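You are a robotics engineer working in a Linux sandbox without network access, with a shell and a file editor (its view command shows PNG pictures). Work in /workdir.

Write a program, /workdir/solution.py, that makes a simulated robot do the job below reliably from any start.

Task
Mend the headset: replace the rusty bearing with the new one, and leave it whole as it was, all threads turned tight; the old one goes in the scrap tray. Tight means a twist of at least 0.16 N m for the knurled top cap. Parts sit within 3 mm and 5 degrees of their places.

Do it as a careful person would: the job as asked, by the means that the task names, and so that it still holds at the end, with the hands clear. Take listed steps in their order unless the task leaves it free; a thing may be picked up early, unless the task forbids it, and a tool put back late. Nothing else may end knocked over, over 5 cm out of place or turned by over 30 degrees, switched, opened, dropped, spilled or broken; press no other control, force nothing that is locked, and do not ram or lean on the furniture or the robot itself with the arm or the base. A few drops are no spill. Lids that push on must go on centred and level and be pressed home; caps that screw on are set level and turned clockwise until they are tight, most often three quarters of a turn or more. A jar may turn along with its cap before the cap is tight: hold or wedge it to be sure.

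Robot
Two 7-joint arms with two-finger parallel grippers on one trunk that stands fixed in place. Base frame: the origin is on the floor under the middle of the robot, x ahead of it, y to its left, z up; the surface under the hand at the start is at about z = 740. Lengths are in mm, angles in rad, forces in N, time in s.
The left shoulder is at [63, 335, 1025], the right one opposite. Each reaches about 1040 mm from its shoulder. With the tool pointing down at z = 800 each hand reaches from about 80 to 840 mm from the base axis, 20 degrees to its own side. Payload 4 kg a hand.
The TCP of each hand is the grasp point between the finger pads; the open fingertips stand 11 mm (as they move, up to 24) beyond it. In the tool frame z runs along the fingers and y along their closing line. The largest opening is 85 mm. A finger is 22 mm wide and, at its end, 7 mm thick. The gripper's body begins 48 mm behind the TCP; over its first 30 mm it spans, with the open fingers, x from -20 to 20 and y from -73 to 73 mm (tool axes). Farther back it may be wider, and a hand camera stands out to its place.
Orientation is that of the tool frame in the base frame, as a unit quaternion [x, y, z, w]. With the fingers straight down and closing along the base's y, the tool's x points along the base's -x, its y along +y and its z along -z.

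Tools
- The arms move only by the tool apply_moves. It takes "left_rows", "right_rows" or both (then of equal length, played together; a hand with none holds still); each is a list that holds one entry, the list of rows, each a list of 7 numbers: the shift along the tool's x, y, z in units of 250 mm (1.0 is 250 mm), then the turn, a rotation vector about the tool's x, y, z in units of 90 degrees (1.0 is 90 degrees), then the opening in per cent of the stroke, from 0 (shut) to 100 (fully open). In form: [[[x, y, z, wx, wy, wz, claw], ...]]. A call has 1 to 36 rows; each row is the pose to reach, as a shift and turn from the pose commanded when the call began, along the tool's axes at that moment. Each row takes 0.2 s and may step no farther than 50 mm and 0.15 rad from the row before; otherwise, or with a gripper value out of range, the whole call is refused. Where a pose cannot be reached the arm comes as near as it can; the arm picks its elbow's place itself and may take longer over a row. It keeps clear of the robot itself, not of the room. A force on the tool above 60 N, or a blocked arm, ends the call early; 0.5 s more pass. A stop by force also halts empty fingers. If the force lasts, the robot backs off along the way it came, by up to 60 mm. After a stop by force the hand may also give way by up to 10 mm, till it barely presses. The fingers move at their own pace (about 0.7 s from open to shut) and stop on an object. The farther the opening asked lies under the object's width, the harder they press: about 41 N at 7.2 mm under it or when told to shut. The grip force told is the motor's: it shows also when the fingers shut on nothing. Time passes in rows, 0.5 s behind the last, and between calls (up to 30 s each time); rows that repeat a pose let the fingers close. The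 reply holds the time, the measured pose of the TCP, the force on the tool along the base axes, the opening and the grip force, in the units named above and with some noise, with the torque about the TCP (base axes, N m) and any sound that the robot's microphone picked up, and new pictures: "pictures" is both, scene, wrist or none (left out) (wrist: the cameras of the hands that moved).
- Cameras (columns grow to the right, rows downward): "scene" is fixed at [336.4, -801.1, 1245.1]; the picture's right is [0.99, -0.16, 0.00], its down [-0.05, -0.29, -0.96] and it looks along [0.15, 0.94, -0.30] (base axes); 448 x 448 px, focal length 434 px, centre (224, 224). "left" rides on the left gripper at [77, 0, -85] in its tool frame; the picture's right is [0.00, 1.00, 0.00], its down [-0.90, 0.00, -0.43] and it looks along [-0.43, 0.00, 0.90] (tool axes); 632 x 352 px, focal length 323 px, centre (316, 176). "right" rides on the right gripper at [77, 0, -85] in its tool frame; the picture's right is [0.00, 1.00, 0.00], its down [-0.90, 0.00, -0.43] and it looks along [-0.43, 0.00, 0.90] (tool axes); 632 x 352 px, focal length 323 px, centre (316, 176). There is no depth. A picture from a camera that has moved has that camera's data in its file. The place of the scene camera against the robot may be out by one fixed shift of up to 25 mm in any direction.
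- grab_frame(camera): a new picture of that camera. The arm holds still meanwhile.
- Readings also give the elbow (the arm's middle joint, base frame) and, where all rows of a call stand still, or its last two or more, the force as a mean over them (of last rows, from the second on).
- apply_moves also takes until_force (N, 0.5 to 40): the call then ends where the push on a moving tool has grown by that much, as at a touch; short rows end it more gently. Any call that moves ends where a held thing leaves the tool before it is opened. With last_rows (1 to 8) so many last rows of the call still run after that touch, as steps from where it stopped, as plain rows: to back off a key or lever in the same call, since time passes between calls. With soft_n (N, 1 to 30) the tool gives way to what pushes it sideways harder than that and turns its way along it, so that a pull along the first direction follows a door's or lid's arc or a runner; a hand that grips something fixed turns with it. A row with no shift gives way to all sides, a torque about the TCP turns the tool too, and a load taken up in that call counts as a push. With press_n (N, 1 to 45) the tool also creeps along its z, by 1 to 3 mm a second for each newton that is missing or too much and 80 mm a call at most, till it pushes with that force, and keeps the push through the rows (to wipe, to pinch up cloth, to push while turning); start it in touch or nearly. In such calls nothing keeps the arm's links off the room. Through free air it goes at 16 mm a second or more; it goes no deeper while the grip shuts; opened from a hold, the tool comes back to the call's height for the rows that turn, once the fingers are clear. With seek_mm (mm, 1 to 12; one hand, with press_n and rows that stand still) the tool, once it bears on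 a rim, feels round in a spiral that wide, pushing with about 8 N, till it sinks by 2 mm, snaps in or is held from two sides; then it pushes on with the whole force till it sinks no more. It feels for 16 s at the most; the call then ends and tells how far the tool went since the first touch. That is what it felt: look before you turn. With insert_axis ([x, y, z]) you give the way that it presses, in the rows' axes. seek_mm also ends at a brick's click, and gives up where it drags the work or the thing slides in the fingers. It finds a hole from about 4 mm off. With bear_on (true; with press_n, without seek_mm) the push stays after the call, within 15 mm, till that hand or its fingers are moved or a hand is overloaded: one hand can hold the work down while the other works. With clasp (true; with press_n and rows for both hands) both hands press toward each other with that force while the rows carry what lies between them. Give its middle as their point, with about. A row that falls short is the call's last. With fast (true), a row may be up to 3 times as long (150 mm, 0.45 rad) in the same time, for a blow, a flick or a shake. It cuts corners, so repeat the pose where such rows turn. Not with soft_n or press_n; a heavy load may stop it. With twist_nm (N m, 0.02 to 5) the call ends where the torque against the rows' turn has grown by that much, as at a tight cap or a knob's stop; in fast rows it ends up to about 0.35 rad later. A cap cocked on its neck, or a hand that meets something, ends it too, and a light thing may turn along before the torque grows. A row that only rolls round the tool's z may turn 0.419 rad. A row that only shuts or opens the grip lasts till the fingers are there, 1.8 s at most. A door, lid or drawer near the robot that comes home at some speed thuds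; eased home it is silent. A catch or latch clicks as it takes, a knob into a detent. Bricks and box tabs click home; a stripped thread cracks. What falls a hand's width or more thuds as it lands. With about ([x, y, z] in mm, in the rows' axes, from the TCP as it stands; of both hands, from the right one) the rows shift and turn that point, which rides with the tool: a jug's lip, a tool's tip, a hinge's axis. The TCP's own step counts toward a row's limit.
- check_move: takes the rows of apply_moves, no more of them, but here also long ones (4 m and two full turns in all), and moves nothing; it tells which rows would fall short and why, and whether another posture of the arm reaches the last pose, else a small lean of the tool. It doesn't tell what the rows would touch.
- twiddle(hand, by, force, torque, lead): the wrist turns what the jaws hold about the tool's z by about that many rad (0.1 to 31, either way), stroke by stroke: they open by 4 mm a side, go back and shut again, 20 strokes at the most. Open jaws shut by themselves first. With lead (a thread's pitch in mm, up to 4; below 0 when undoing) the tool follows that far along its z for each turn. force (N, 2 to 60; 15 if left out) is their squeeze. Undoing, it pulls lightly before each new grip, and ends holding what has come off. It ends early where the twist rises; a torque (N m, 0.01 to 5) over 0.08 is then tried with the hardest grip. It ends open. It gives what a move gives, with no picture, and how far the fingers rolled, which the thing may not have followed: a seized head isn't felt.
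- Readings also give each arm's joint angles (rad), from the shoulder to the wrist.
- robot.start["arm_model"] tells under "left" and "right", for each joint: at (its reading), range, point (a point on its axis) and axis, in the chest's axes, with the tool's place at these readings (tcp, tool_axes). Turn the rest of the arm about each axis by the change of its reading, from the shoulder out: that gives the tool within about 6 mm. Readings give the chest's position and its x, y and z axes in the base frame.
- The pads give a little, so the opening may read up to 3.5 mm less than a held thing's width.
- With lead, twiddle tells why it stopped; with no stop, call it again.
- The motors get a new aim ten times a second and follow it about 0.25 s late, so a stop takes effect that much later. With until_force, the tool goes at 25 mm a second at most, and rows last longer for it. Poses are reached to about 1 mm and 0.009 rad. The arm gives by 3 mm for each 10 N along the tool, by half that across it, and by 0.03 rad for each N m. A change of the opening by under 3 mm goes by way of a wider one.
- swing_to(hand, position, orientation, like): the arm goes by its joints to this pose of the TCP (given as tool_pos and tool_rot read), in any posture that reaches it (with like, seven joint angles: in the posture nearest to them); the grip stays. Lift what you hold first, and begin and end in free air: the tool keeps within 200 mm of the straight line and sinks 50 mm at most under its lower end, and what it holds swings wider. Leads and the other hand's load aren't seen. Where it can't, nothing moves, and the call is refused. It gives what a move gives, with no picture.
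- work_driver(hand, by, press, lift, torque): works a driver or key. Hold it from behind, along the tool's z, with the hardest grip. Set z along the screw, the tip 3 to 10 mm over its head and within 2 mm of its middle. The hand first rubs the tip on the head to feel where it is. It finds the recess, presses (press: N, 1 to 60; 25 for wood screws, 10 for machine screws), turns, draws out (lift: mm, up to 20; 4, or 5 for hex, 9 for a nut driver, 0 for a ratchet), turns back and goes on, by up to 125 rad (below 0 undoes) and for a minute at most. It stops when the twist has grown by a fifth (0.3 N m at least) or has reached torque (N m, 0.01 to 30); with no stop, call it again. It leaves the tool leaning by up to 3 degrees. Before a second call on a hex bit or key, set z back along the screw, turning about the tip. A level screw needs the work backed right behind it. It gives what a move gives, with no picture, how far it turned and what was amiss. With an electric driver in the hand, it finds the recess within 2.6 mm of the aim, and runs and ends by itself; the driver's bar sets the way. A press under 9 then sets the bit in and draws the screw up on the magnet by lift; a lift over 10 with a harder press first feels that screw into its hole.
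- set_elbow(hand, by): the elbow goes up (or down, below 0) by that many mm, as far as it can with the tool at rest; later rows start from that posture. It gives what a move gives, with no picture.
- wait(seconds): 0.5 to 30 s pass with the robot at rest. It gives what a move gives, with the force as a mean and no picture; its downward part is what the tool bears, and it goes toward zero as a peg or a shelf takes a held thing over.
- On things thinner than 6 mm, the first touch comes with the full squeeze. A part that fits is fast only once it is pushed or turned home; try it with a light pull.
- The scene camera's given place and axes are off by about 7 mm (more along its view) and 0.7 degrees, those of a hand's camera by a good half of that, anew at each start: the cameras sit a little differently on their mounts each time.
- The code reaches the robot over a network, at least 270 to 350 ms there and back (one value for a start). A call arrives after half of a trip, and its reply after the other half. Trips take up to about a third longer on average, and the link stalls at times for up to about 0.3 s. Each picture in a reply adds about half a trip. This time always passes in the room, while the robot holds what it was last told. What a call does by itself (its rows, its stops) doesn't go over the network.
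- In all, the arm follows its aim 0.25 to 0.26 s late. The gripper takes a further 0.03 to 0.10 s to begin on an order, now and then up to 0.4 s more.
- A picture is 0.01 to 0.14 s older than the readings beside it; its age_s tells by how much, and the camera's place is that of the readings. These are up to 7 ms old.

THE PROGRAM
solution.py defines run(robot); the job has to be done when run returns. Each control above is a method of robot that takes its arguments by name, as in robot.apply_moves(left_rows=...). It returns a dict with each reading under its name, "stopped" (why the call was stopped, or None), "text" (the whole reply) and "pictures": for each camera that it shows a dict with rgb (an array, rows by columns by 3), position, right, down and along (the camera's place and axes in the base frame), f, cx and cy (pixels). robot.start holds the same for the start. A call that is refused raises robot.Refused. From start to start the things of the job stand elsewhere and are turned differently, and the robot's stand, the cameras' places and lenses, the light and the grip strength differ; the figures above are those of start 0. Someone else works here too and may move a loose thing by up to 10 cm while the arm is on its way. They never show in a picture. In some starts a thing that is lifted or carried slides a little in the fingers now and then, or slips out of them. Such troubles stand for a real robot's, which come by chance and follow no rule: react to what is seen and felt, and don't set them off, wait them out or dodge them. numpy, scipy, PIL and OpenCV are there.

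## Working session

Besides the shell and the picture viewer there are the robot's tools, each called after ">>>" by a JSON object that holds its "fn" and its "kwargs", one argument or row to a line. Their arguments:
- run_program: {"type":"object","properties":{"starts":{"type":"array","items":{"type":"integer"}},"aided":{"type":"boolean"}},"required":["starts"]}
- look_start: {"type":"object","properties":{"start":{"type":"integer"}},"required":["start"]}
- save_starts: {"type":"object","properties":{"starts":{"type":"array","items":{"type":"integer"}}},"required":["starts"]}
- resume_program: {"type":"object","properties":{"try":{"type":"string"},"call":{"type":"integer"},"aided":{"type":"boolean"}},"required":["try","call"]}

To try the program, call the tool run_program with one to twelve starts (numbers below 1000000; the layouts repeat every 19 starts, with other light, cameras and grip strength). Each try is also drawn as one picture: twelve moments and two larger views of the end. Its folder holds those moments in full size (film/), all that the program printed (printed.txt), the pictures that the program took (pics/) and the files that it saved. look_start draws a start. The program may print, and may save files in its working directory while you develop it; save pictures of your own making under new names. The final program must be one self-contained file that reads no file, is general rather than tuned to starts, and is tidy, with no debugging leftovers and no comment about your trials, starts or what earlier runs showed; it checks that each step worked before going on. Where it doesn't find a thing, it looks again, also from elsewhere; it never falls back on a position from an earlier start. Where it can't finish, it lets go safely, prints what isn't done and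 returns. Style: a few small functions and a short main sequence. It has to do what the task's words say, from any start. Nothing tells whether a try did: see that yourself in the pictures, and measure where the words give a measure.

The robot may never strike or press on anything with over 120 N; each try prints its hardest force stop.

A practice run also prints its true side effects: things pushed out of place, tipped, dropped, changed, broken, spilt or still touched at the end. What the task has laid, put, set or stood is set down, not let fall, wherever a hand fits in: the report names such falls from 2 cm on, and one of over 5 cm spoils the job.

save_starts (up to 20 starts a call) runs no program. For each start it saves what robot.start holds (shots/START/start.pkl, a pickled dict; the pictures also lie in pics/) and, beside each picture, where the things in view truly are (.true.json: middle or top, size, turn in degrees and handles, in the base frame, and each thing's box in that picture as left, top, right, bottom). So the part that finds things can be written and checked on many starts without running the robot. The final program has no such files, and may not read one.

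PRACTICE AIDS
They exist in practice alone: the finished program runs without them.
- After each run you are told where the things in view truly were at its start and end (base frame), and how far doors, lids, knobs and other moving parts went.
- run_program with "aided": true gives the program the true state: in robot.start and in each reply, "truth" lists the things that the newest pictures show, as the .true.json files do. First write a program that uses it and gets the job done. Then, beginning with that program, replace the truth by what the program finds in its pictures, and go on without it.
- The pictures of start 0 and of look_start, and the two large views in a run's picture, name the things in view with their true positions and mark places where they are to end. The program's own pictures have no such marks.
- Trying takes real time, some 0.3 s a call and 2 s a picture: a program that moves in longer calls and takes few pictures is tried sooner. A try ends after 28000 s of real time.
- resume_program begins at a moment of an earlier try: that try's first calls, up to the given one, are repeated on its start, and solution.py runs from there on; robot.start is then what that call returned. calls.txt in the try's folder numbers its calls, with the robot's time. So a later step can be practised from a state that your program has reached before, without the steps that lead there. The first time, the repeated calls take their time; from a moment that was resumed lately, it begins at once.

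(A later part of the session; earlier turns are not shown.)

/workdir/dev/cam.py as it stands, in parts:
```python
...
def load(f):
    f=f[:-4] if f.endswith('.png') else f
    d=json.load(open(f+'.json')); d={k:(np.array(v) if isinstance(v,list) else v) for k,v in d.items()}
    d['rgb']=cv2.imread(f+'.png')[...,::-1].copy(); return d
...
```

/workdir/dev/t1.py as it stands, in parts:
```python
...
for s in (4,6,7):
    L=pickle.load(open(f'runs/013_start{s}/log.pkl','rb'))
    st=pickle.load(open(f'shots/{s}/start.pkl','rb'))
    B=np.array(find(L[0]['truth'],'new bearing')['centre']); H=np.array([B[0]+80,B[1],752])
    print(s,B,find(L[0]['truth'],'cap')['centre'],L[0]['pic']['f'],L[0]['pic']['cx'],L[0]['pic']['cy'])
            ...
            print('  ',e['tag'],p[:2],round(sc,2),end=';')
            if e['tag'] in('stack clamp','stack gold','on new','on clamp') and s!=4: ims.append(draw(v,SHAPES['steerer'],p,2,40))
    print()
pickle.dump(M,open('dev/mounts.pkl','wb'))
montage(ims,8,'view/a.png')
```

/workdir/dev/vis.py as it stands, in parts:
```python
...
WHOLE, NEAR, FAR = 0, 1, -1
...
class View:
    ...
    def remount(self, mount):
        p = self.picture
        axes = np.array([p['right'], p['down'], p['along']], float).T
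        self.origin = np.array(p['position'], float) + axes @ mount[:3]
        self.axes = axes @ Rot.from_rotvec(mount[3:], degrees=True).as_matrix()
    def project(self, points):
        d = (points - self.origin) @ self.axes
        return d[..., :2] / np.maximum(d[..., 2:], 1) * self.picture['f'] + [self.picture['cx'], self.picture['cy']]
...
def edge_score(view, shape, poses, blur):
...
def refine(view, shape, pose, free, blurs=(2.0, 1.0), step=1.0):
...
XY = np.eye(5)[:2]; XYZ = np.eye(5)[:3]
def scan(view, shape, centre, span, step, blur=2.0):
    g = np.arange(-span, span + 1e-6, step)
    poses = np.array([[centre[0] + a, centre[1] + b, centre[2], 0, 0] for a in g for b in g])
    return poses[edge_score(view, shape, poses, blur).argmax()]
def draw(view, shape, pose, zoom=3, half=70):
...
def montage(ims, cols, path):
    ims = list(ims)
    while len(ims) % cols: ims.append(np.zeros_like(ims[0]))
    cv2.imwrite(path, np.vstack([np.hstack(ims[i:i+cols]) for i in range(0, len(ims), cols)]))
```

View /workdir/view/a.png

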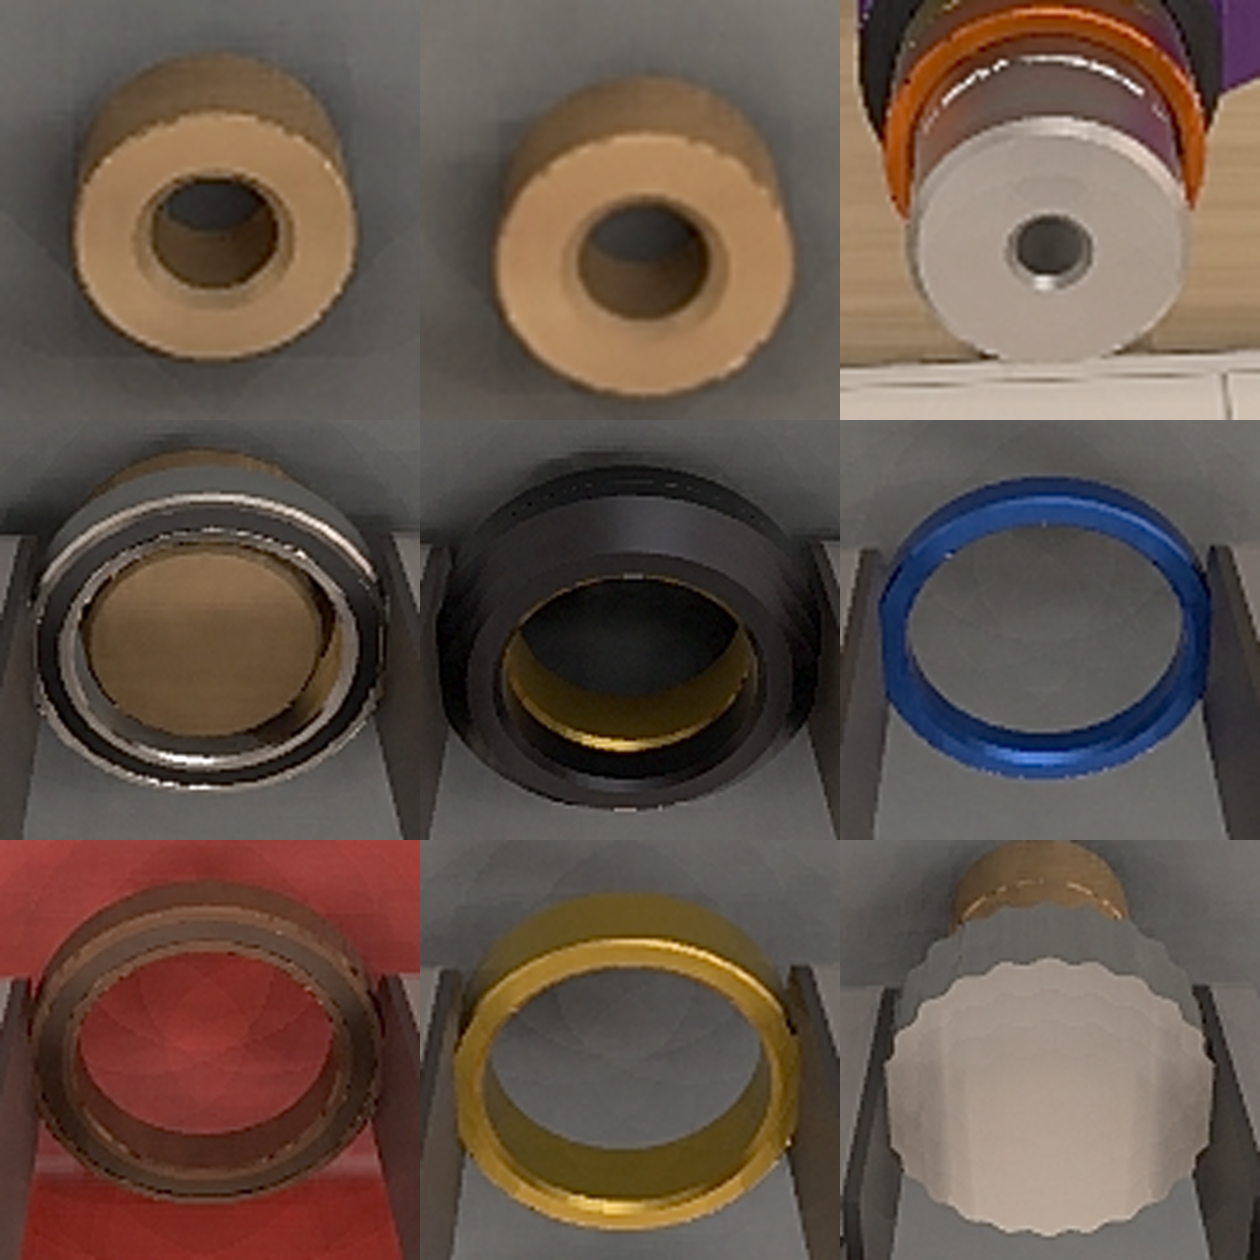

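```bash
cd /workdir && cat > dev/t3.py <<'E'
import sys,pickle; sys.path.insert(0,'dev')
from vis import *
np.set_printoptions(precision=2,suppress=True,linewidth=170)
def find(T,name):
    for t in T:
        if name in t['name'] and 'centre' in t: return t
def tune(items,shape,fixh=(),rng=1.5):
    out=[]
    for i,(r,h,s) in enumerate(shape):
        best=max((np.mean([edge_score(v,[(r+dr,h+dh,s)],p[None],0.8)[0] for v,p in items]),r+dr,h+dh) for dr in np.arange(-rng,rng+.01,0.15) for dh in ([0] if i in fixh else np.arange(-rng,rng+.01,0.15)))
        out.append((round(best[1],2),round(best[2],2),s)); print('   ',out[-1],round(best[0],2))
    return [(float(a),float(b),c) for a,b,c in out]
if __name__=='__main__':
  LL={s:pickle.load(open(f'runs/013_start{s}/log.pkl','rb')) for s in (4,6,7)}
  shape=[(13,14,WHOLE),(13,0,NEAR),(6,12.5,WHOLE)]
  M={}
  for rep in range(2):
    items=[]
    for s,L in LL.items():
        B=np.array(find(L[0]['truth'],'new bearing')['centre']); H=np.array([B[0]+80,B[1],752])
        views=[View(e['pic']) for e in L if e['tag']=='cal']
        mount=np.zeros(6); c=H+[0,0,14]
        for it in range(2):
            obs=[]
            for v in views:
                v.remount(mount)
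                p,sc=refine(v,shape,scan(v,shape,c-[0,0,14],12,1),XY)
                obs.append(v.project(p[:3]+[0,0,14]))
            def res(x):
                r=[]
                for v,o in zip(views,obs):
                    v.remount(x[:6]); r+=list((v.project(x[6:])-o)/0.2)
                return np.r_[r,x[:3]/4,x[3:6]/0.5,(x[8]-766)/0.2*ZP]
            for ZP in (0,1):
                o=least_squares(res,np.r_[mount,c]); 
                if it: print(ZP,o.x,'rms px',(0.2*np.sqrt(np.mean(o.fun[:16]**2))).round(2))
            mount,c=o.x[:6],o.x[6:]
        M[s]=mount
        for v in views: v.remount(mount); items.append((v,np.r_[c-[0,0,14],0,0]))
    shape=tune(items,shape,fixh=[0])
  pickle.dump(M,open('dev/mounts.pkl','wb'))
  shape=[(14.3,-1,FAR),(13.5,0,NEAR),(4,0,WHOLE),(3.1,-1,WHOLE)]
  for rep in range(2):
    items=[]
    for s,L in LL.items():
        B=np.array(find(L[0]['truth'],'new bearing')['centre'])
        for e in L:
            if e['tag'] in ('stack clamp','stack gold','on clamp','on gold'):
                v=View(e['pic'],M[s]); g=np.array([B[0]+185.2,B[1]+130.3,1028])
                p,sc=refine(v,shape,scan(v,shape,g,6,0.5),XY)
                print('  ',e['tag'],p[:2],round(sc,2),end=';')
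                items.append((v,p))
        print()
    shape=tune(items,shape,rng=0.9)
E
python3 dev/t3.py
```

```text
0 [  -3.28    8.01    3.08   -0.15    0.06    0.31  494.86 -169.89  768.81] rms px 0.21
1 [  -3.27    6.8     5.61   -0.15    0.06    0.31  494.86 -169.89  766.01] rms px 0.21
0 [   6.94    3.63    0.56    0.3     0.42    0.03  394.66 -170.23  760.15] rms px 0.23
1 [   6.92    6.13   -4.68    0.3     0.42    0.03  394.67 -170.23  765.99] rms px 0.22
0 [  -2.97   -1.46   -0.05    0.24    0.23    0.38  546.23 -220.86  764.2 ] rms px 0.1
1 [  -2.98   -0.69   -1.66    0.24    0.23    0.37  546.23 -220.85  766.  ] rms px 0.11
    (np.float64(13.0), 14, 0) 0.68
    (np.float64(12.25), np.float64(-1.2), 1) 0.42
    (np.float64(5.85), np.float64(12.35), 0) 0.74
0 [  -3.35    8.27    3.22   -0.07    0.08    0.34  494.83 -169.88  768.8 ] rms px 0.19
1 [  -3.34    7.06    5.73   -0.07    0.08    0.34  494.83 -169.87  766.01] rms px 0.2
0 [   6.89    3.82    0.55    0.36    0.43    0.04  394.62 -170.21  760.21] rms px 0.23
1 [   6.87    6.3    -4.63    0.35    0.44    0.04  394.62 -170.2   765.99] rms px 0.23
0 [  -3.13   -1.3     0.14    0.31    0.28    0.4   546.25 -220.79  764.06] rms px 0.11
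1 [  -3.14   -0.47   -1.6     0.31    0.28    0.4   546.25 -220.78  766.  ] rms px 0.12
    (np.float64(13.0), 14.0, 0) 0.68
    (np.float64(12.25), np.float64(-1.2), 1) 0.43
    (np.float64(5.85), np.float64(12.5), 0) 0.74
   stack clamp [599.95 -39.82] 0.79;   stack gold [599.58 -39.26] 0.58;   on gold [599.83 -39.26] 0.58;   on clamp [600.14 -39.7 ] 0.79;
   stack clamp [499.82 -40.14] 0.77;   stack gold [498.95 -39.57] 0.46;   on gold [498.89 -39.64] 0.47;   on clamp [499.64 -40.2 ] 0.77;
   stack clamp [651.14 -90.45] 0.8;   stack gold [650.64 -90.32] 0.63;   on gold [650.76 -90.39] 0.62;   on clamp [651.33 -90.51] 0.8;
    (np.float64(13.55), np.float64(-0.1), -1) 0.62
    (np.float64(13.5), np.float64(-0.75), 1) 0.68
    (np.float64(3.7), np.float64(-0.45), 0) 0.7
    (np.float64(3.7), np.float64(-0.4), 0) 0.7
   stack clamp [599.95 -39.82] 0.81;   stack gold [599.64 -39.26] 0.65;   on gold [599.95 -39.26] 0.65;   on clamp [600.08 -39.76] 0.81;
   stack clamp [499.82 -40.26] 0.81;   stack gold [499.07 -39.39] 0.52;   on gold [499.01 -39.45] 0.53;   on clamp [499.64 -40.32] 0.81;
   stack clamp [651.01 -90.51] 0.82;   stack gold [650.76 -90.2 ] 0.7;   on gold [650.89 -90.32] 0.68;   on clamp [651.2  -90.51] 0.82;
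    (np.float64(13.25), np.float64(0.65), -1) 0.63
    (np.float64(13.5), np.float64(-1.65), 1) 0.68
    (np.float64(3.7), np.float64(-0.6), 0) 0.7
    (np.float64(3.7), np.float64(-0.55), 0) 0.7
```

```bash
cd /workdir && cat > dev/t4.py <<'E'
import sys,pickle; sys.path.insert(0,'dev')
from vis import *
from t3 import find
np.set_printoptions(precision=2,suppress=True,linewidth=190)
LL={s:pickle.load(open(f'runs/013_start{s}/log.pkl','rb')) for s in (4,6,7)}
M=pickle.load(open('dev/mounts.pkl','rb'))
shape=[(13,14,WHOLE),(5.85,12.5,WHOLE)]
for s,L in LL.items():
    B=np.array(find(L[0]['truth'],'new bearing')['centre']); c=np.array([B[0]+80,B[1],766])
    es=[e for e in L if e['tag']=='cal']
    views=[View(e['pic'],M[s]) for e in es]
    print(s,[k for k in es[0]['pic']],[e['pic'].get('age_s') for e in es])
    for e in es[:3]:
        R=Rot.from_quat(e['rot']); print('   reported mount',R.inv().apply(np.array(e['pic']['position'])-e['pos']),R.inv().apply(e['pic']['along'])*100)
    obs=[]
    for v in views:
        p,sc=refine(v,shape,scan(v,shape,c-[0,0,14],12,1),XY,blurs=(2,0.8))
        obs.append(v.project(p[:3]+[0,0,14]))
    for FP,KP in ((1e-5,1e-5),(0.03,1e-5),(1e-5,0.1),(0.03,0.1)):
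        def res(x):
            r=[]
            for v,o in zip(views,obs):
                v.remount(x[:6]); u=(v.project(x[6:9])-[316,176])/323.3; u=u*(1+x[9]/100+x[10]/100*(u@u)); r+=list((u*323.3+[316,176]-o)/0.1)
            return np.r_[r,x[:3]/4,x[3:6]/0.5,(x[8]-766)/0.1,x[9]/100/FP,x[10]/100/KP]
        o=least_squares(res,np.r_[M[s],c,0,0]); print(o.x,(0.1*np.sqrt(np.mean(o.fun[:16]**2))).round(3))
        if FP==1e-5 and KP==1e-5: print('     ',o.fun[:16]*0.1)
E
python3 dev/t4.py; for s in 0 1 2 3 5 8 9 10; do python3 -c "
import pickle;p=pickle.load(open('/workdir/shots/$s/start.pkl','rb'))['pictures'];print([(k,v['f'],v['cx'],v['cy']) for k,v in p.items()])"; done
```

```text
4 ['position', 'right', 'down', 'along', 'f', 'cx', 'cy', 'age_s', 'rgb'] [0.097, 0.097, 0.104, 0.11, 0.106, 0.109, 0.098, 0.092]
   reported mount [ 79.5   0.  -84. ] [-43.    -0.05  90.28]
   reported mount [ 79.4  -0.1 -84.4] [-43.03  -0.06  90.27]
   reported mount [ 79.5   0.1 -84.4] [-42.99  -0.05  90.29]
[  -3.19    6.76    5.49   -0.19    0.03    0.29  494.89 -169.91  766.      0.      0.  ] 0.202
      [ 0.22  0.39  0.    0.17 -0.06 -0.23 -0.26 -0.02 -0.27 -0.4   0.08  0.03  0.16  0.06  0.16  0.  ]
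[  -3.39    6.82    1.42   -0.15    0.1     0.27  494.87 -169.94  766.      2.11    0.  ] 0.167
[  -3.37    6.85    3.87   -0.13    0.09    0.28  494.87 -169.93  766.      0.      9.13] 0.174
[  -3.39    6.82    1.55   -0.15    0.1     0.27  494.87 -169.94  766.      1.97    0.87] 0.167
6 ['position', 'right', 'down', 'along', 'f', 'cx', 'cy', 'age_s', 'rgb'] [0.089, 0.106, 0.105, 0.092, 0.11, 0.09, 0.088, 0.101]
   reported mount [ 79.4  -0.1 -84.8] [-42.98  -0.16  90.3 ]
   reported mount [ 79.1   0.  -84.4] [-42.97  -0.16  90.3 ]
   reported mount [ 79.3  -0.1 -84.9] [-42.99  -0.16  90.29]
[   6.95    6.     -4.88    0.23    0.41   -0.02  394.68 -170.23  766.     -0.      0.  ] 0.194
      [-0.13  0.34  0.1   0.2   0.18 -0.07  0.12 -0.24 -0.26 -0.07 -0.16  0.03  0.37 -0.06 -0.21 -0.14]
[   6.94    6.     -4.48    0.23    0.41   -0.02  394.68 -170.22  766.     -0.19    0.  ] 0.194
[   7.06    6.     -5.38    0.23    0.38   -0.02  394.67 -170.23  766.     -0.      2.48] 0.192
[   7.13    5.99   -4.74    0.23    0.35   -0.01  394.67 -170.22  766.     -0.47    4.1 ] 0.192
7 ['position', 'right', 'down', 'along', 'f', 'cx', 'cy', 'age_s', 'rgb'] [0.125, 0.115, 0.102, 0.113, 0.111, 0.111, 0.099, 0.102]
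   reported mount [ 76.7  -0.7 -85.2] [-43.16  -0.15  90.2 ]
   reported mount [ 76.8  -0.4 -85.2] [-43.15  -0.12  90.21]
   reported mount [ 76.6  -0.7 -85.1] [-43.16  -0.16  90.21]
[  -3.05   -0.57   -1.69    0.26    0.25    0.38  546.26 -220.83  766.      0.      0.  ] 0.112
      [ 0.06  0.05 -0.02  0.07 -0.09  0.07 -0.05 -0.13  0.06  0.13 -0.04 -0.29 -0.08 -0.05  0.15  0.14]
[  -3.11   -0.58   -3.13    0.26    0.27    0.38  546.26 -220.84  766.      0.72    0.  ] 0.103
[  -3.15   -0.68   -2.43    0.23    0.28    0.37  546.26 -220.84  766.      0.      4.43] 0.103
[  -3.14   -0.65   -2.79    0.24    0.28    0.37  546.25 -220.84  766.      0.32    2.75] 0.103
[('scene', 434.2, 224.0, 224.0), ('right', 323.3, 316.0, 176.0), ('left', 323.3, 316.0, 176.0)]
[('scene', 471.4, 224.0, 224.0), ('right', 323.3, 316.0, 176.0), ('left', 323.3, 316.0, 176.0)]
[('scene', 615.4, 224.0, 224.0), ('right', 323.3, 316.0, 176.0), ('left', 323.3, 316.0, 176.0)]
[('scene', 436.5, 224.0, 224.0), ('right', 323.3, 316.0, 176.0), ('left', 323.3, 316.0, 176.0)]
[('scene', 445.7, 224.0, 224.0), ('right', 323.3, 316.0, 176.0), ('left', 323.3, 316.0, 176.0)]
[('scene', 443.3, 224.0, 224.0), ('right', 323.3, 316.0, 176.0), ('left', 323.3, 316.0, 176.0)]
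[('scene', 564.8, 224.0, 224.0), ('right', 323.3, 316.0, 176.0), ('left', 323.3, 316.0, 176.0)]
[('scene', 475.2, 224.0, 224.0), ('right', 323.3, 316.0, 176.0), ('left', 323.3, 316.0, 176.0)]
```

```bash
cd /workdir && cat > dev/t5.py <<'E'
import sys,pickle; sys.path.insert(0,'dev')
from vis import *
from t3 import find,tune
np.set_printoptions(precision=2,suppress=True,linewidth=190)
LL={s:pickle.load(open(f'runs/013_start{s}/log.pkl','rb')) for s in (4,6,7)}
M=pickle.load(open('dev/mounts.pkl','rb'))
ims=[]
for s,L in LL.items():
    B=np.array(find(L[0]['truth'],'new bearing')['centre']); g=np.array([B[0]+185.2,B[1]+130.3,1028])
    st=pickle.load(open(f'shots/{s}/start.pkl','rb'))
    for e in L:
        v=View(e['pic'],M[s])
        if e['tag'] in('captop','stack cap'):
            shape=[(17.7,15,WHOLE)]
            p,sc=refine(v,shape,scan(v,shape,g,6,0.5),XY); print(s,e['tag'],p[:2],round(sc,2))
            if s!=4: ims.append(draw(v,shape,p,3,50))
        if e['tag'] in('stack clamp','stack gold','on new','on clamp'):
            r=[]
            for shape in ([(3.7,-.5,WHOLE)],[(13.5,0,WHOLE)],[(14.3,-1,FAR),(14.3,-1,NEAR)],[(14.3,-1,WHOLE),(3.7,-.5,WHOLE)]):
                p,sc=refine(v,shape,scan(v,shape,g,6,0.5),XY); r+=[*p[:2],sc]
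            print(s,e['tag'],np.array(r))
            if s!=4: ims.append(draw(v,shape,p,5,30))
montage(ims,4,'view/a.png')
E
python3 dev/t5.py; python3 -c "
import json,glob
for s in (4,6,7):
    d=json.load(open(glob.glob(f'/workdir/shots/{s}/pics/*scene.true.json')[0]))
    d=d if isinstance(d,list) else d.get('things',d)
    print([(t['name'],t.get('centre')) for t in d if 'cap' in t['name'] or 'bearing' in t['name']])
"
```

```text
4 captop [600.08 -39.57] 0.64
4 captop [599.95 -39.51] 0.78
4 captop [600.01 -39.51] 0.76
4 stack cap [600.08 -39.51] 0.61
4 stack clamp [599.95 -39.57   0.8  599.89 -40.07   0.86 599.14 -39.95   0.79 599.89 -39.57   0.79]
4 stack gold [599.76 -39.26   0.72 599.26 -39.2    0.48 599.95 -39.26   0.5  599.83 -39.39   0.6 ]
4 on new [599.76 -39.14   0.73 599.14 -39.2    0.5  599.89 -39.51   0.51 599.76 -39.39   0.61]
4 on clamp [600.08 -39.51   0.79 600.08 -39.82   0.86 599.14 -39.7    0.78 600.01 -39.45   0.78]
6 captop [499.64 -39.57] 0.62
6 captop [499.7  -39.76] 0.78
6 captop [500.01 -39.89] 0.77
6 stack cap [499.57 -39.7 ] 0.6
6 stack clamp [499.89 -40.2    0.8  499.76 -40.14   0.84 498.64 -40.45   0.78 499.89 -40.01   0.77]
6 stack gold [499.2  -39.32   0.53 498.57 -39.32   0.47 499.32 -39.76   0.52 499.2  -39.64   0.51]
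6 on new [499.14 -39.32   0.55 498.57 -39.2    0.48 499.26 -39.32   0.5  499.2  -39.26   0.52]
6 on clamp [499.7  -40.32   0.8  499.57 -40.26   0.84 498.57 -40.64   0.77 499.39 -40.2    0.77]
7 captop [651.14 -90.57] 0.64
7 captop [651.39 -90.32] 0.8
7 captop [651.64 -90.39] 0.73
7 stack cap [650.89 -90.51] 0.65
7 stack clamp [651.01 -90.2    0.83 651.08 -90.64   0.86 649.95 -91.76   0.8  651.01 -90.14   0.79]
7 stack gold [650.83 -90.32   0.78 650.39 -90.07   0.51 651.14 -90.45   0.55 650.95 -90.39   0.66]
7 on new [651.08 -90.39   0.76 650.51 -90.39   0.48 651.26 -90.57   0.53 651.2  -90.51   0.63]
7 on clamp [651.14 -90.26   0.83 651.26 -90.7    0.86 650.08 -91.57   0.8  650.64 -90.51   0.79]
[('new bearing', [416.0, -170.0, 765.0]), ('knurled top cap', [601.0, -40.0, 1031.0]), ('rusty bearing', [601.0, -40.0, 972.0])]
[('new bearing', [316.0, -170.0, 765.0]), ('knurled top cap', [501.0, -40.0, 1031.0]), ('rusty bearing', [501.0, -40.0, 972.0])]
[('new bearing', [466.0, -220.0, 765.0]), ('knurled top cap', [651.0, -90.0, 1031.0]), ('rusty bearing', [651.0, -90.0, 972.0])]
```

View /workdir/view/a.png

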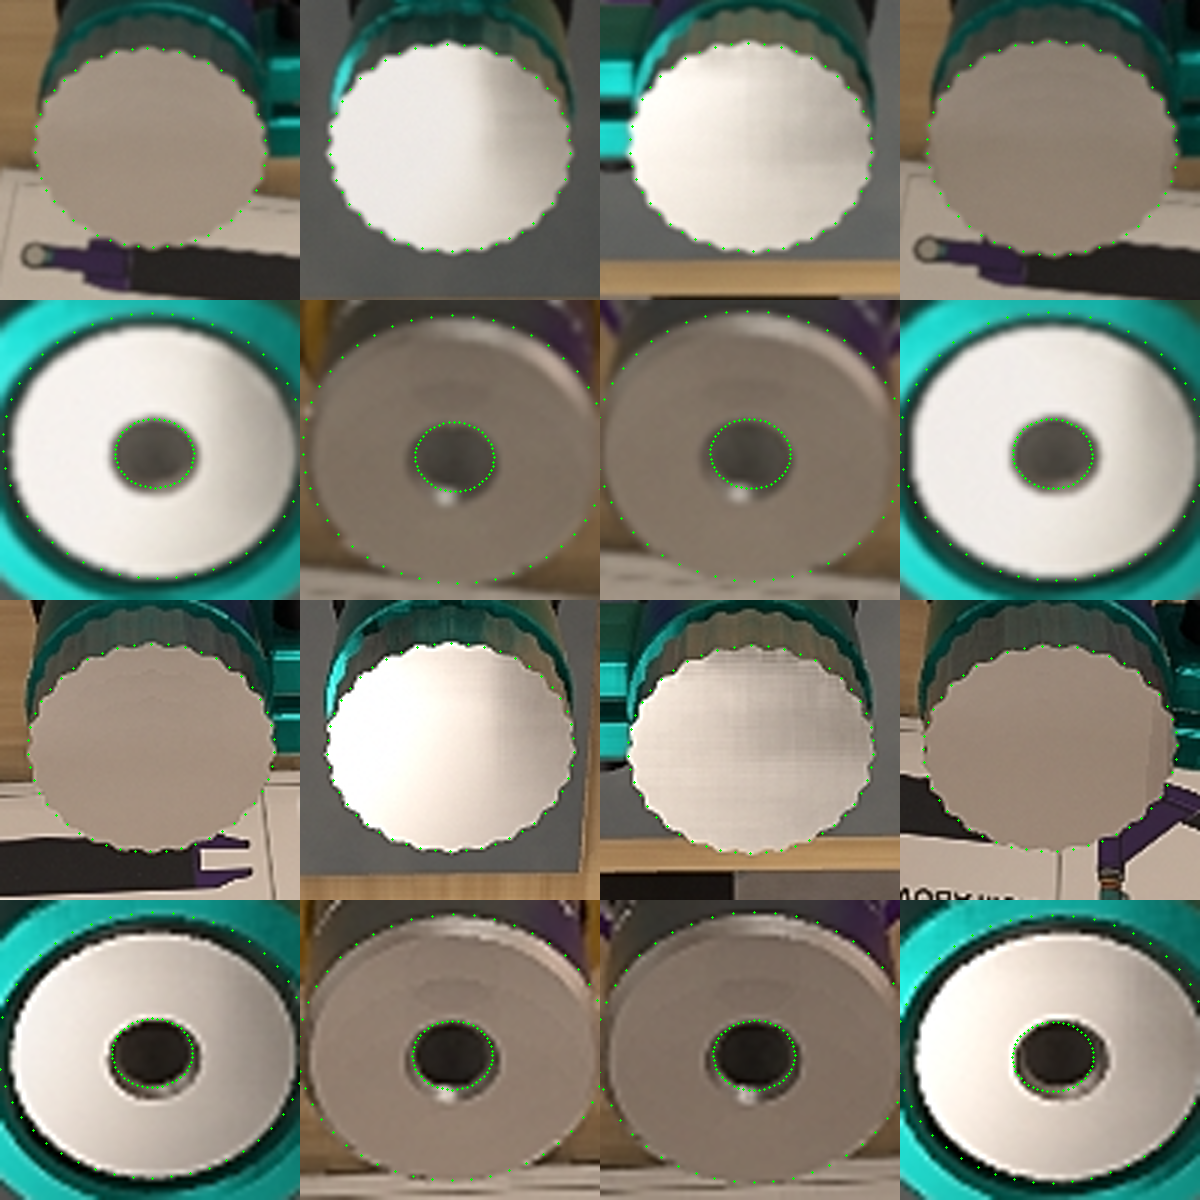

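```bash
cd /workdir && cat > dev/t6.py <<'E'
import sys,pickle; sys.path.insert(0,'dev')
from vis import *
from t3 import find,tune
np.set_printoptions(precision=2,suppress=True,linewidth=190)
LL={s:pickle.load(open(f'runs/013_start{s}/log.pkl','rb')) for s in (4,6,7)}
M=pickle.load(open('dev/mounts.pkl','rb'))
def tube(R,r,H,c=0.5): return [(R,H-c,FAR),(R,c,NEAR),(r,H-c,NEAR),(r,c,FAR)]
S=dict(orange=tube(17.5,14.7,10),gold=tube(17.5,14.7,10),blue=tube(17.5,14.7,5),clamp=tube(19,14.7,22),
  new=[(20,6.5,FAR),(20,.5,NEAR),(18.7,7,WHOLE),(16.5,7,WHOLE),(15,6.5,NEAR)],dust=[(22,.5,NEAR),(22,6,FAR),(14.7,10.5,NEAR),(17.5,11,NEAR)],cap=[(17.7,13,WHOLE),(17.7,0,NEAR)],rusty=tube(20,15,7))
Z=dict(orange=752,gold=752,blue=752,clamp=752,new=762,dust=758,cap=766,rusty=756)
def P(v,shape,g,free=XY): return refine(v,shape,scan(v,shape,g,9,1),free,blurs=(2,1))
for n,shape in S.items():
    items=[]
    for s,L in LL.items():
        for e in L:
            if e['tag'] in('parked '+n,'far '+n,'mat '+n):
                v=View(e['pic'],M[s]); c=find(e['truth'],n)['centre']
                p,sc=P(v,shape,[c[0],c[1],Z[n]]); items.append((v,p))
                q,sq=refine(v,shape,p,[[1,0,0,0,0],[0,1,0,0,0],[*(v.origin-p[:3])/np.linalg.norm(v.origin-p[:3])*2,0,0]])
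                print(f"{n} {s} {e['tag'][:3]} {p[:2]-c[:2]} {sc:.2f} dz{q[2]-p[2]:.1f}",end=' |')
        print()
    tune(items,shape,fixh=range(9),rng=0.9)
E
python3 dev/t6.py | sed 's/np.float64//g'
```

```text
orange 4 par [-0.75  0.5 ] 0.66 dz3.0 |orange 4 far [-0.5   0.44] 0.68 dz3.9 |orange 4 mat [-0.56  0.19] 0.62 dz2.8 |
orange 6 par [-0.75 -0.44] 0.65 dz2.9 |orange 6 far [-0.69 -0.31] 0.68 dz3.8 |orange 6 mat [-0.81 -0.25] 0.63 dz2.4 |
orange 7 par [ 0.69 -1.25] 0.67 dz2.9 |orange 7 far [ 0.69 -1.56] 0.69 dz3.4 |orange 7 mat [ 0.44 -1.38] 0.65 dz2.5 |
    ((18.1), 9.5, -1) 0.69
    ((17.8), 0.5, 1) 0.64
    ((14.85), 9.5, 1) 0.71
    ((14.85), 0.5, -1) 0.52
gold 4 par [-1.06  0.62] 0.62 dz3.3 |gold 4 far [-0.81  0.81] 0.66 dz4.8 |gold 4 mat [-0.94  0.5 ] 0.61 dz3.1 |
gold 6 par [-1.12 -0.06] 0.62 dz3.9 |gold 6 far [-0.88 -0.5 ] 0.66 dz4.3 |gold 6 mat [-1.56 -0.44] 0.61 dz3.3 |
gold 7 par [ 0.5  -0.75] 0.63 dz3.1 |gold 7 far [ 0.69 -0.44] 0.65 dz4.5 |gold 7 mat [ 0.5  -0.69] 0.62 dz2.9 |
    ((17.95), 9.5, -1) 0.71
    ((17.95), 0.5, 1) 0.57
    ((15.0), 9.5, 1) 0.75
    ((15.0), 0.5, -1) 0.46
blue 4 par [-0.69 -0.12] 0.60 dz2.8 |blue 4 far [-0.62  0.  ] 0.61 dz3.2 |blue 4 mat [-1.   -0.06] 0.60 dz2.2 |
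blue 6 par [-1.31 -0.5 ] 0.58 dz5.3 |blue 6 far [-1.44 -0.81] 0.59 dz2.2 |blue 6 mat [-1.5  -0.69] 0.57 dz2.4 |
blue 7 par [ 0.31 -1.06] 0.62 dz2.4 |blue 7 far [ 0.06 -1.12] 0.65 dz2.7 |blue 7 mat [ 0.25 -1.  ] 0.62 dz2.7 |
    ((17.95), 4.5, -1) 0.57
    ((17.8), 0.5, 1) 0.65
    ((14.55), 4.5, 1) 0.57
    ((14.85), 0.5, -1) 0.59
clamp 4 par [-1.31 -6.25] 0.52 dz3.2 |clamp 4 far [-1.31 -6.  ] 0.54 dz3.6 |clamp 4 mat [-1.69 -6.25] 0.52 dz2.8 |
clamp 6 par [-0.81 -6.81] 0.49 dz2.6 |clamp 6 far [-1.69 -6.69] 0.53 dz3.5 |clamp 6 mat [-1.56 -6.56] 0.49 dz3.1 |
clamp 7 par [ 0.5 -7.5] 0.51 dz2.7 |clamp 7 far [ 0.56 -7.5 ] 0.56 dz3.3 |clamp 7 mat [ 0.38 -7.5 ] 0.52 dz3.1 |
    ((19.45), 21.5, -1) 0.69
    ((19.6), 0.5, 1) 0.14
    ((15.15), 21.5, 1) 0.73
    ((14.7), 0.5, -1) 0.43
new 4 far [-1.    0.06] 0.65 dz-1.8 |new 4 mat [-0.81  0.19] 0.68 dz-2.1 |
new 6 far [-1.69 -0.44] 0.61 dz-1.3 |new 6 mat [-1.56 -0.31] 0.63 dz-2.8 |
new 7 far [ 0.31 -1.06] 0.64 dz-3.0 |new 7 mat [ 0.31 -1.12] 0.68 dz-1.2 |
    ((19.1), 6.5, -1) 0.7
    ((19.1), 0.5, 1) 0.55
    ((18.85), 7, 0) 0.7
    ((16.5), 7, 0) 0.69
    ((14.85), 6.5, 1) 0.65
dust 4 par [-1.75  1.06] 0.33 dz7.8 |dust 4 far [-0.38 -0.31] 0.34 dz9.3 |dust 4 mat [-1.88  1.06] 0.34 dz7.0 |
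dust 6 par [-1.88  0.69] 0.35 dz7.5 |dust 6 far [-1.81  0.25] 0.36 dz8.1 |dust 6 mat [-2.12  0.81] 0.33 dz7.2 |
dust 7 par [-0.12  0.56] 0.32 dz8.5 |dust 7 far [-0.69  0.62] 0.34 dz9.5 |dust 7 mat [-0.69  0.19] 0.32 dz7.6 |
    ((22.6), 0.5, 1) 0.45
    ((22.9), 6, -1) 0.42
    ((14.7), 10.5, 1) 0.31
    ((17.5), 11, 1) 0.2
cap 4 par [-0.88 -0.19] 0.58 dz-1.5 |cap 4 far [-0.44 -0.12] 0.58 dz-1.4 |cap 4 mat [-0.81 -0.31] 0.58 dz-1.3 |
cap 6 par [-1.5  -0.44] 0.57 dz-1.0 |cap 6 far [-1.38 -0.38] 0.56 dz-2.1 |cap 6 mat [-1.56 -0.38] 0.57 dz-1.2 |
cap 7 par [ 0.25 -0.94] 0.59 dz-2.6 |cap 7 far [ 0.06 -1.06] 0.59 dz-2.5 |cap 7 mat [ 0.06 -0.94] 0.58 dz-2.3 |
    ((17.7), 13, 0) 0.66
    ((17.25), 0, 1) 0.29
rusty 4 par [-0.94 -0.31] 0.48 dz0.6 |
rusty 6 par [-1.19  0.31] 0.47 dz0.1 |
rusty 7 par [-0.06 -0.5 ] 0.47 dz1.2 |
    ((20.3), 6.5, -1) 0.36
    ((20.3), 0.5, 1) 0.58
    ((14.85), 6.5, 1) 0.45
    ((15.0), 0.5, -1) 0.48
```

```bash
cd /workdir && cat > dev/t7.py <<'E'
import sys,pickle; sys.path.insert(0,'dev')
from vis import *
from t3 import find,tune
np.set_printoptions(precision=1,suppress=True,linewidth=190)
LL={s:pickle.load(open(f'runs/013_start{s}/log.pkl','rb')) for s in (4,6,7)}
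M=pickle.load(open('dev/mounts.pkl','rb'))
def tube(R,r,H,c=0.5): return [(R,H-c,FAR),(R,c,NEAR),(r,H-c,NEAR),(r,c,FAR)]
S=dict(orange=tube(17.95,14.9,10),gold=tube(17.95,14.9,10),blue=tube(17.9,14.8,5),clamp=[(19.45,21.5,FAR),(15.1,21.5,WHOLE),(14.9,.5,FAR)],
  new=[(18.85,7,WHOLE),(16.5,7,WHOLE),(14.85,6.5,NEAR)],dust=[(22.7,.5,NEAR),(22.7,6,FAR),(14.8,10.5,NEAR),(14.8,4.5,FAR)],cap=[(17.6,13,WHOLE)],rusty=tube(20.3,14.9,7))
Z=dict(orange=752,gold=752,blue=752,clamp=752,new=762,dust=758,cap=766,rusty=756)
def reach(w): return np.sqrt(57.15**2 - (w/2 - 5)**2) - 32.8
ims=[]
for n,shape in S.items():
    if n=='rusty': continue
    for s,L in LL.items():
        E={e['tag']:e for e in L}
        v=View(E['mat '+n]['pic'],M[s]); c=find(E['mat '+n]['truth'],n)['centre']
        p,sc=refine(v,shape,scan(v,shape,[c[0],c[1],Z[n]],9,1),XY)
        g=E['grip '+n]; R=Rot.from_quat(g['rot']); loc=R.inv().apply(p[:3]-g['pos'])
        print(n,s,'loc',loc,end=' ')
        for tag in ('grip ','over '):
            e=E[tag+n]; v=View(e['pic'],M[s]); R=Rot.from_quat(e['rot'])
            ax=R.as_matrix().T
            p0=np.r_[e['pos']+R.apply(loc*[1,0,1]),0,0]
            fx=[*ax[0],0,0]; fy=[*ax[1],0,0]; ray=v.origin-p0[:3]; ray/=np.linalg.norm(ray); fr=[*ray*2,0,0]; ft=[0,0,0,*ax[1][:2]*3]
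            a,sa=refine(v,shape,p0,[fx,fy]); b,sb=refine(v,shape,a,[fx,fy,fr]); d,sd=refine(v,shape,b,[fx,fy,fr,ft])
            f=lambda q:R.inv().apply(q[:3]-e['pos'])
            print('|',tag,f(a)[:2],f'{sa:.2f}',f(b)[::2],f(d)[::2],(d[3:]@ax[1][:2]).round(),end=' ')
            if tag=='over ' : ims.append(draw(v,shape,d,1,75))
        print()
montage(ims,7,'view/a.png')
E
python3 dev/t7.py | sed 's/np.float64//g'
```

```text
orange 4 loc [ 0.5 -0.1 23.1] | grip  [ 0.1 -0.1] 0.57 [-0.2 23.8] [-0.9 24.6] -1.0 | over  [0.3 0.2] 0.68 [-0.2 23.8] [-1.  24.8] -2.0 
orange 6 loc [ 1.4 -0.  23.1] | grip  [1.3 0.1] 0.55 [ 0.4 24.5] [-0.2 25.2] -1.0 | over  [ 1.  -0.1] 0.64 [-0.3 25.3] [-1.4 26.7] -3.0 
orange 7 loc [-0.5 -1.5 23.2] | grip  [-0.8 -0.8] 0.59 [-1.2 23.9] [-1.7 24.4] -1.0 | over  [-1.  -1.1] 0.67 [-1.8 24.2] [-2.7 25.3] -2.0 
gold 4 loc [ 0.5  0.3 23.5] | grip  [0.3 0.2] 0.56 [ 0.8 22.8] [ 0.6 23.1] -1.0 | over  [0.1 0.1] 0.59 [ 0.4 23.1] [ 0.1 23.5] -1.0 
gold 6 loc [ 1.8 -0.8 23.3] | grip  [ 1.5 -0.1] 0.55 [ 1.2 23.7] [ 0.7 24.4] -1.0 | over  [ 1.6 -0.1] 0.55 [ 1.3 23.8] [ 0.8 24.5] -1.0 
gold 7 loc [-0.5 -0.4 23.4] | grip  [-1.  -1.1] 0.59 [-1.  23.4] [-1.5 24.1] -1.0 | over  [-1.  -0.9] 0.64 [-1.4 23.9] [-1.2 23.6] 0.0 
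blue 4 loc [ 0.6 -0.3 23.1] | grip  [-0.7  0.1] 0.55 [-0.2 22.5] [-1.6 24.5] -3.0 | over  [-1.   0.1] 0.72 [-0.8 22.8] [-1.7 23.9] -2.0 
blue 6 loc [ 0.7 -1.2 23.2] | grip  [ 0.3 -0.2] 0.51 [ 0.5 22.9] [-0.8 24.8] -2.0 | over  [0.4 0.1] 0.64 [ 0.1 23.7] [-0.7 24.7] -3.0 
blue 7 loc [-0.7 -0.8 23.3] | grip  [-1.8 -0.7] 0.56 [-1.2 22.5] [-2.4 24. ] -2.0 | over  [-1.9 -0.9] 0.69 [-1.6 22.9] [-2.6 24.1] -2.0 
clamp 4 loc [-0.2 -0.6 23.1] | grip  [-0.  -1.2] 0.44 [-2.2 25.6] [-2.6 26. ] -1.0 | over  [ 0.4 -1.1] 0.53 [-0.8 24.7] [-1.7 25.3] -2.0 
clamp 6 loc [-0.3 -2.  23.1] | grip  [-0.3 -1.6] 0.43 [-2.8 26.9] [-3.4 27.4] -1.0 | over  [ 0.1 -1.1] 0.52 [-0.9 24.6] [-2.2 26.3] -1.0 
clamp 7 loc [-0.8  0.  23.1] | grip  [-0.8 -0.2] 0.44 [-3.8 26.6] [-4.2 26.9] -1.0 | over  [-2.2  0.5] 0.51 [-3.3 25.2] [-3.9 25.6] -1.0 
new 4 loc [ 1.5  0.6 16.8] | grip  [1.6 0.2] 0.69 [ 1.6 16.7] [ 1.1 17.3] -1.0 | over  [1.5 0. ] 0.62 [ 1.9 16.2] [ 1.1 17. ] -2.0 
new 6 loc [ 1.2 -0.  17.2] | grip  [0.9 0.3] 0.68 [ 0.7 17.4] [ 0.1 18.1] -1.0 | over  [ 1.1 -0.2] 0.62 [ 1.2 17.1] [ 2.5 15.4] 1.0 
new 7 loc [ 0.5 -1.1 17.4] | grip  [ 0.6 -0.4] 0.70 [ 0.5 17.5] [ 0.2 17.8] -1.0 | over  [ 0.5 -0.6] 0.64 [ 0.6 17.3] [ 0.2 17.9] -2.0 
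dust 4 loc [-0.1 -0.3 16.4] | grip  [-0.7  0.2] 0.42 [ 0.9 14.2] [ 0.7 14.4] -0.0 | over  [-0.4  0. ] 0.62 [ 0.9 14.5] [ 0.2 15.1] -2.0 
dust 6 loc [ 1.  -0.3 17.7] | grip  [ 0.8 -0.1] 0.45 [ 1.4 16.7] [ 1.8 16.3] 1.0 | over  [ 1.1 -0.2] 0.64 [ 2.  16.4] [ 0.4 18.1] -3.0 
dust 7 loc [-0.4 -0.4 16.8] | grip  [-0.5 -0.9] 0.49 [ 0.8 14.9] [ 0.6 15.1] -0.0 | over  [-0.4 -0.7] 0.64 [ 1.1 14.7] [-0.2 16.1] -2.0 
cap 4 loc [ 1.1 -0.4 20.6] | grip  [0.9 0.2] 0.64 [ 0.7 20.8] [ 0.2 21.3] -1.0 | over  [1.  0.1] 0.52 [ 0.4 21.2] [ 0.9 20.8] 0.0 
cap 6 loc [ 1.9  0.3 20.4] | grip  [ 1.6 -0. ] 0.63 [ 1.4 20.8] [ 0.6 21.5] -1.0 | over  [2.1 0.1] 0.53 [ 1.4 21.3] [ 1.1 21.5] -1.0 
cap 7 loc [ 0.1 -0.3 20.1] | grip  [-0.2 -1.3] 0.61 [-1.5 21.7] [-2.5 22.5] -2.0 | over  [-0.1 -1.1] 0.49 [-1.  21.3] [-3.8 22.8] -5.0 
```

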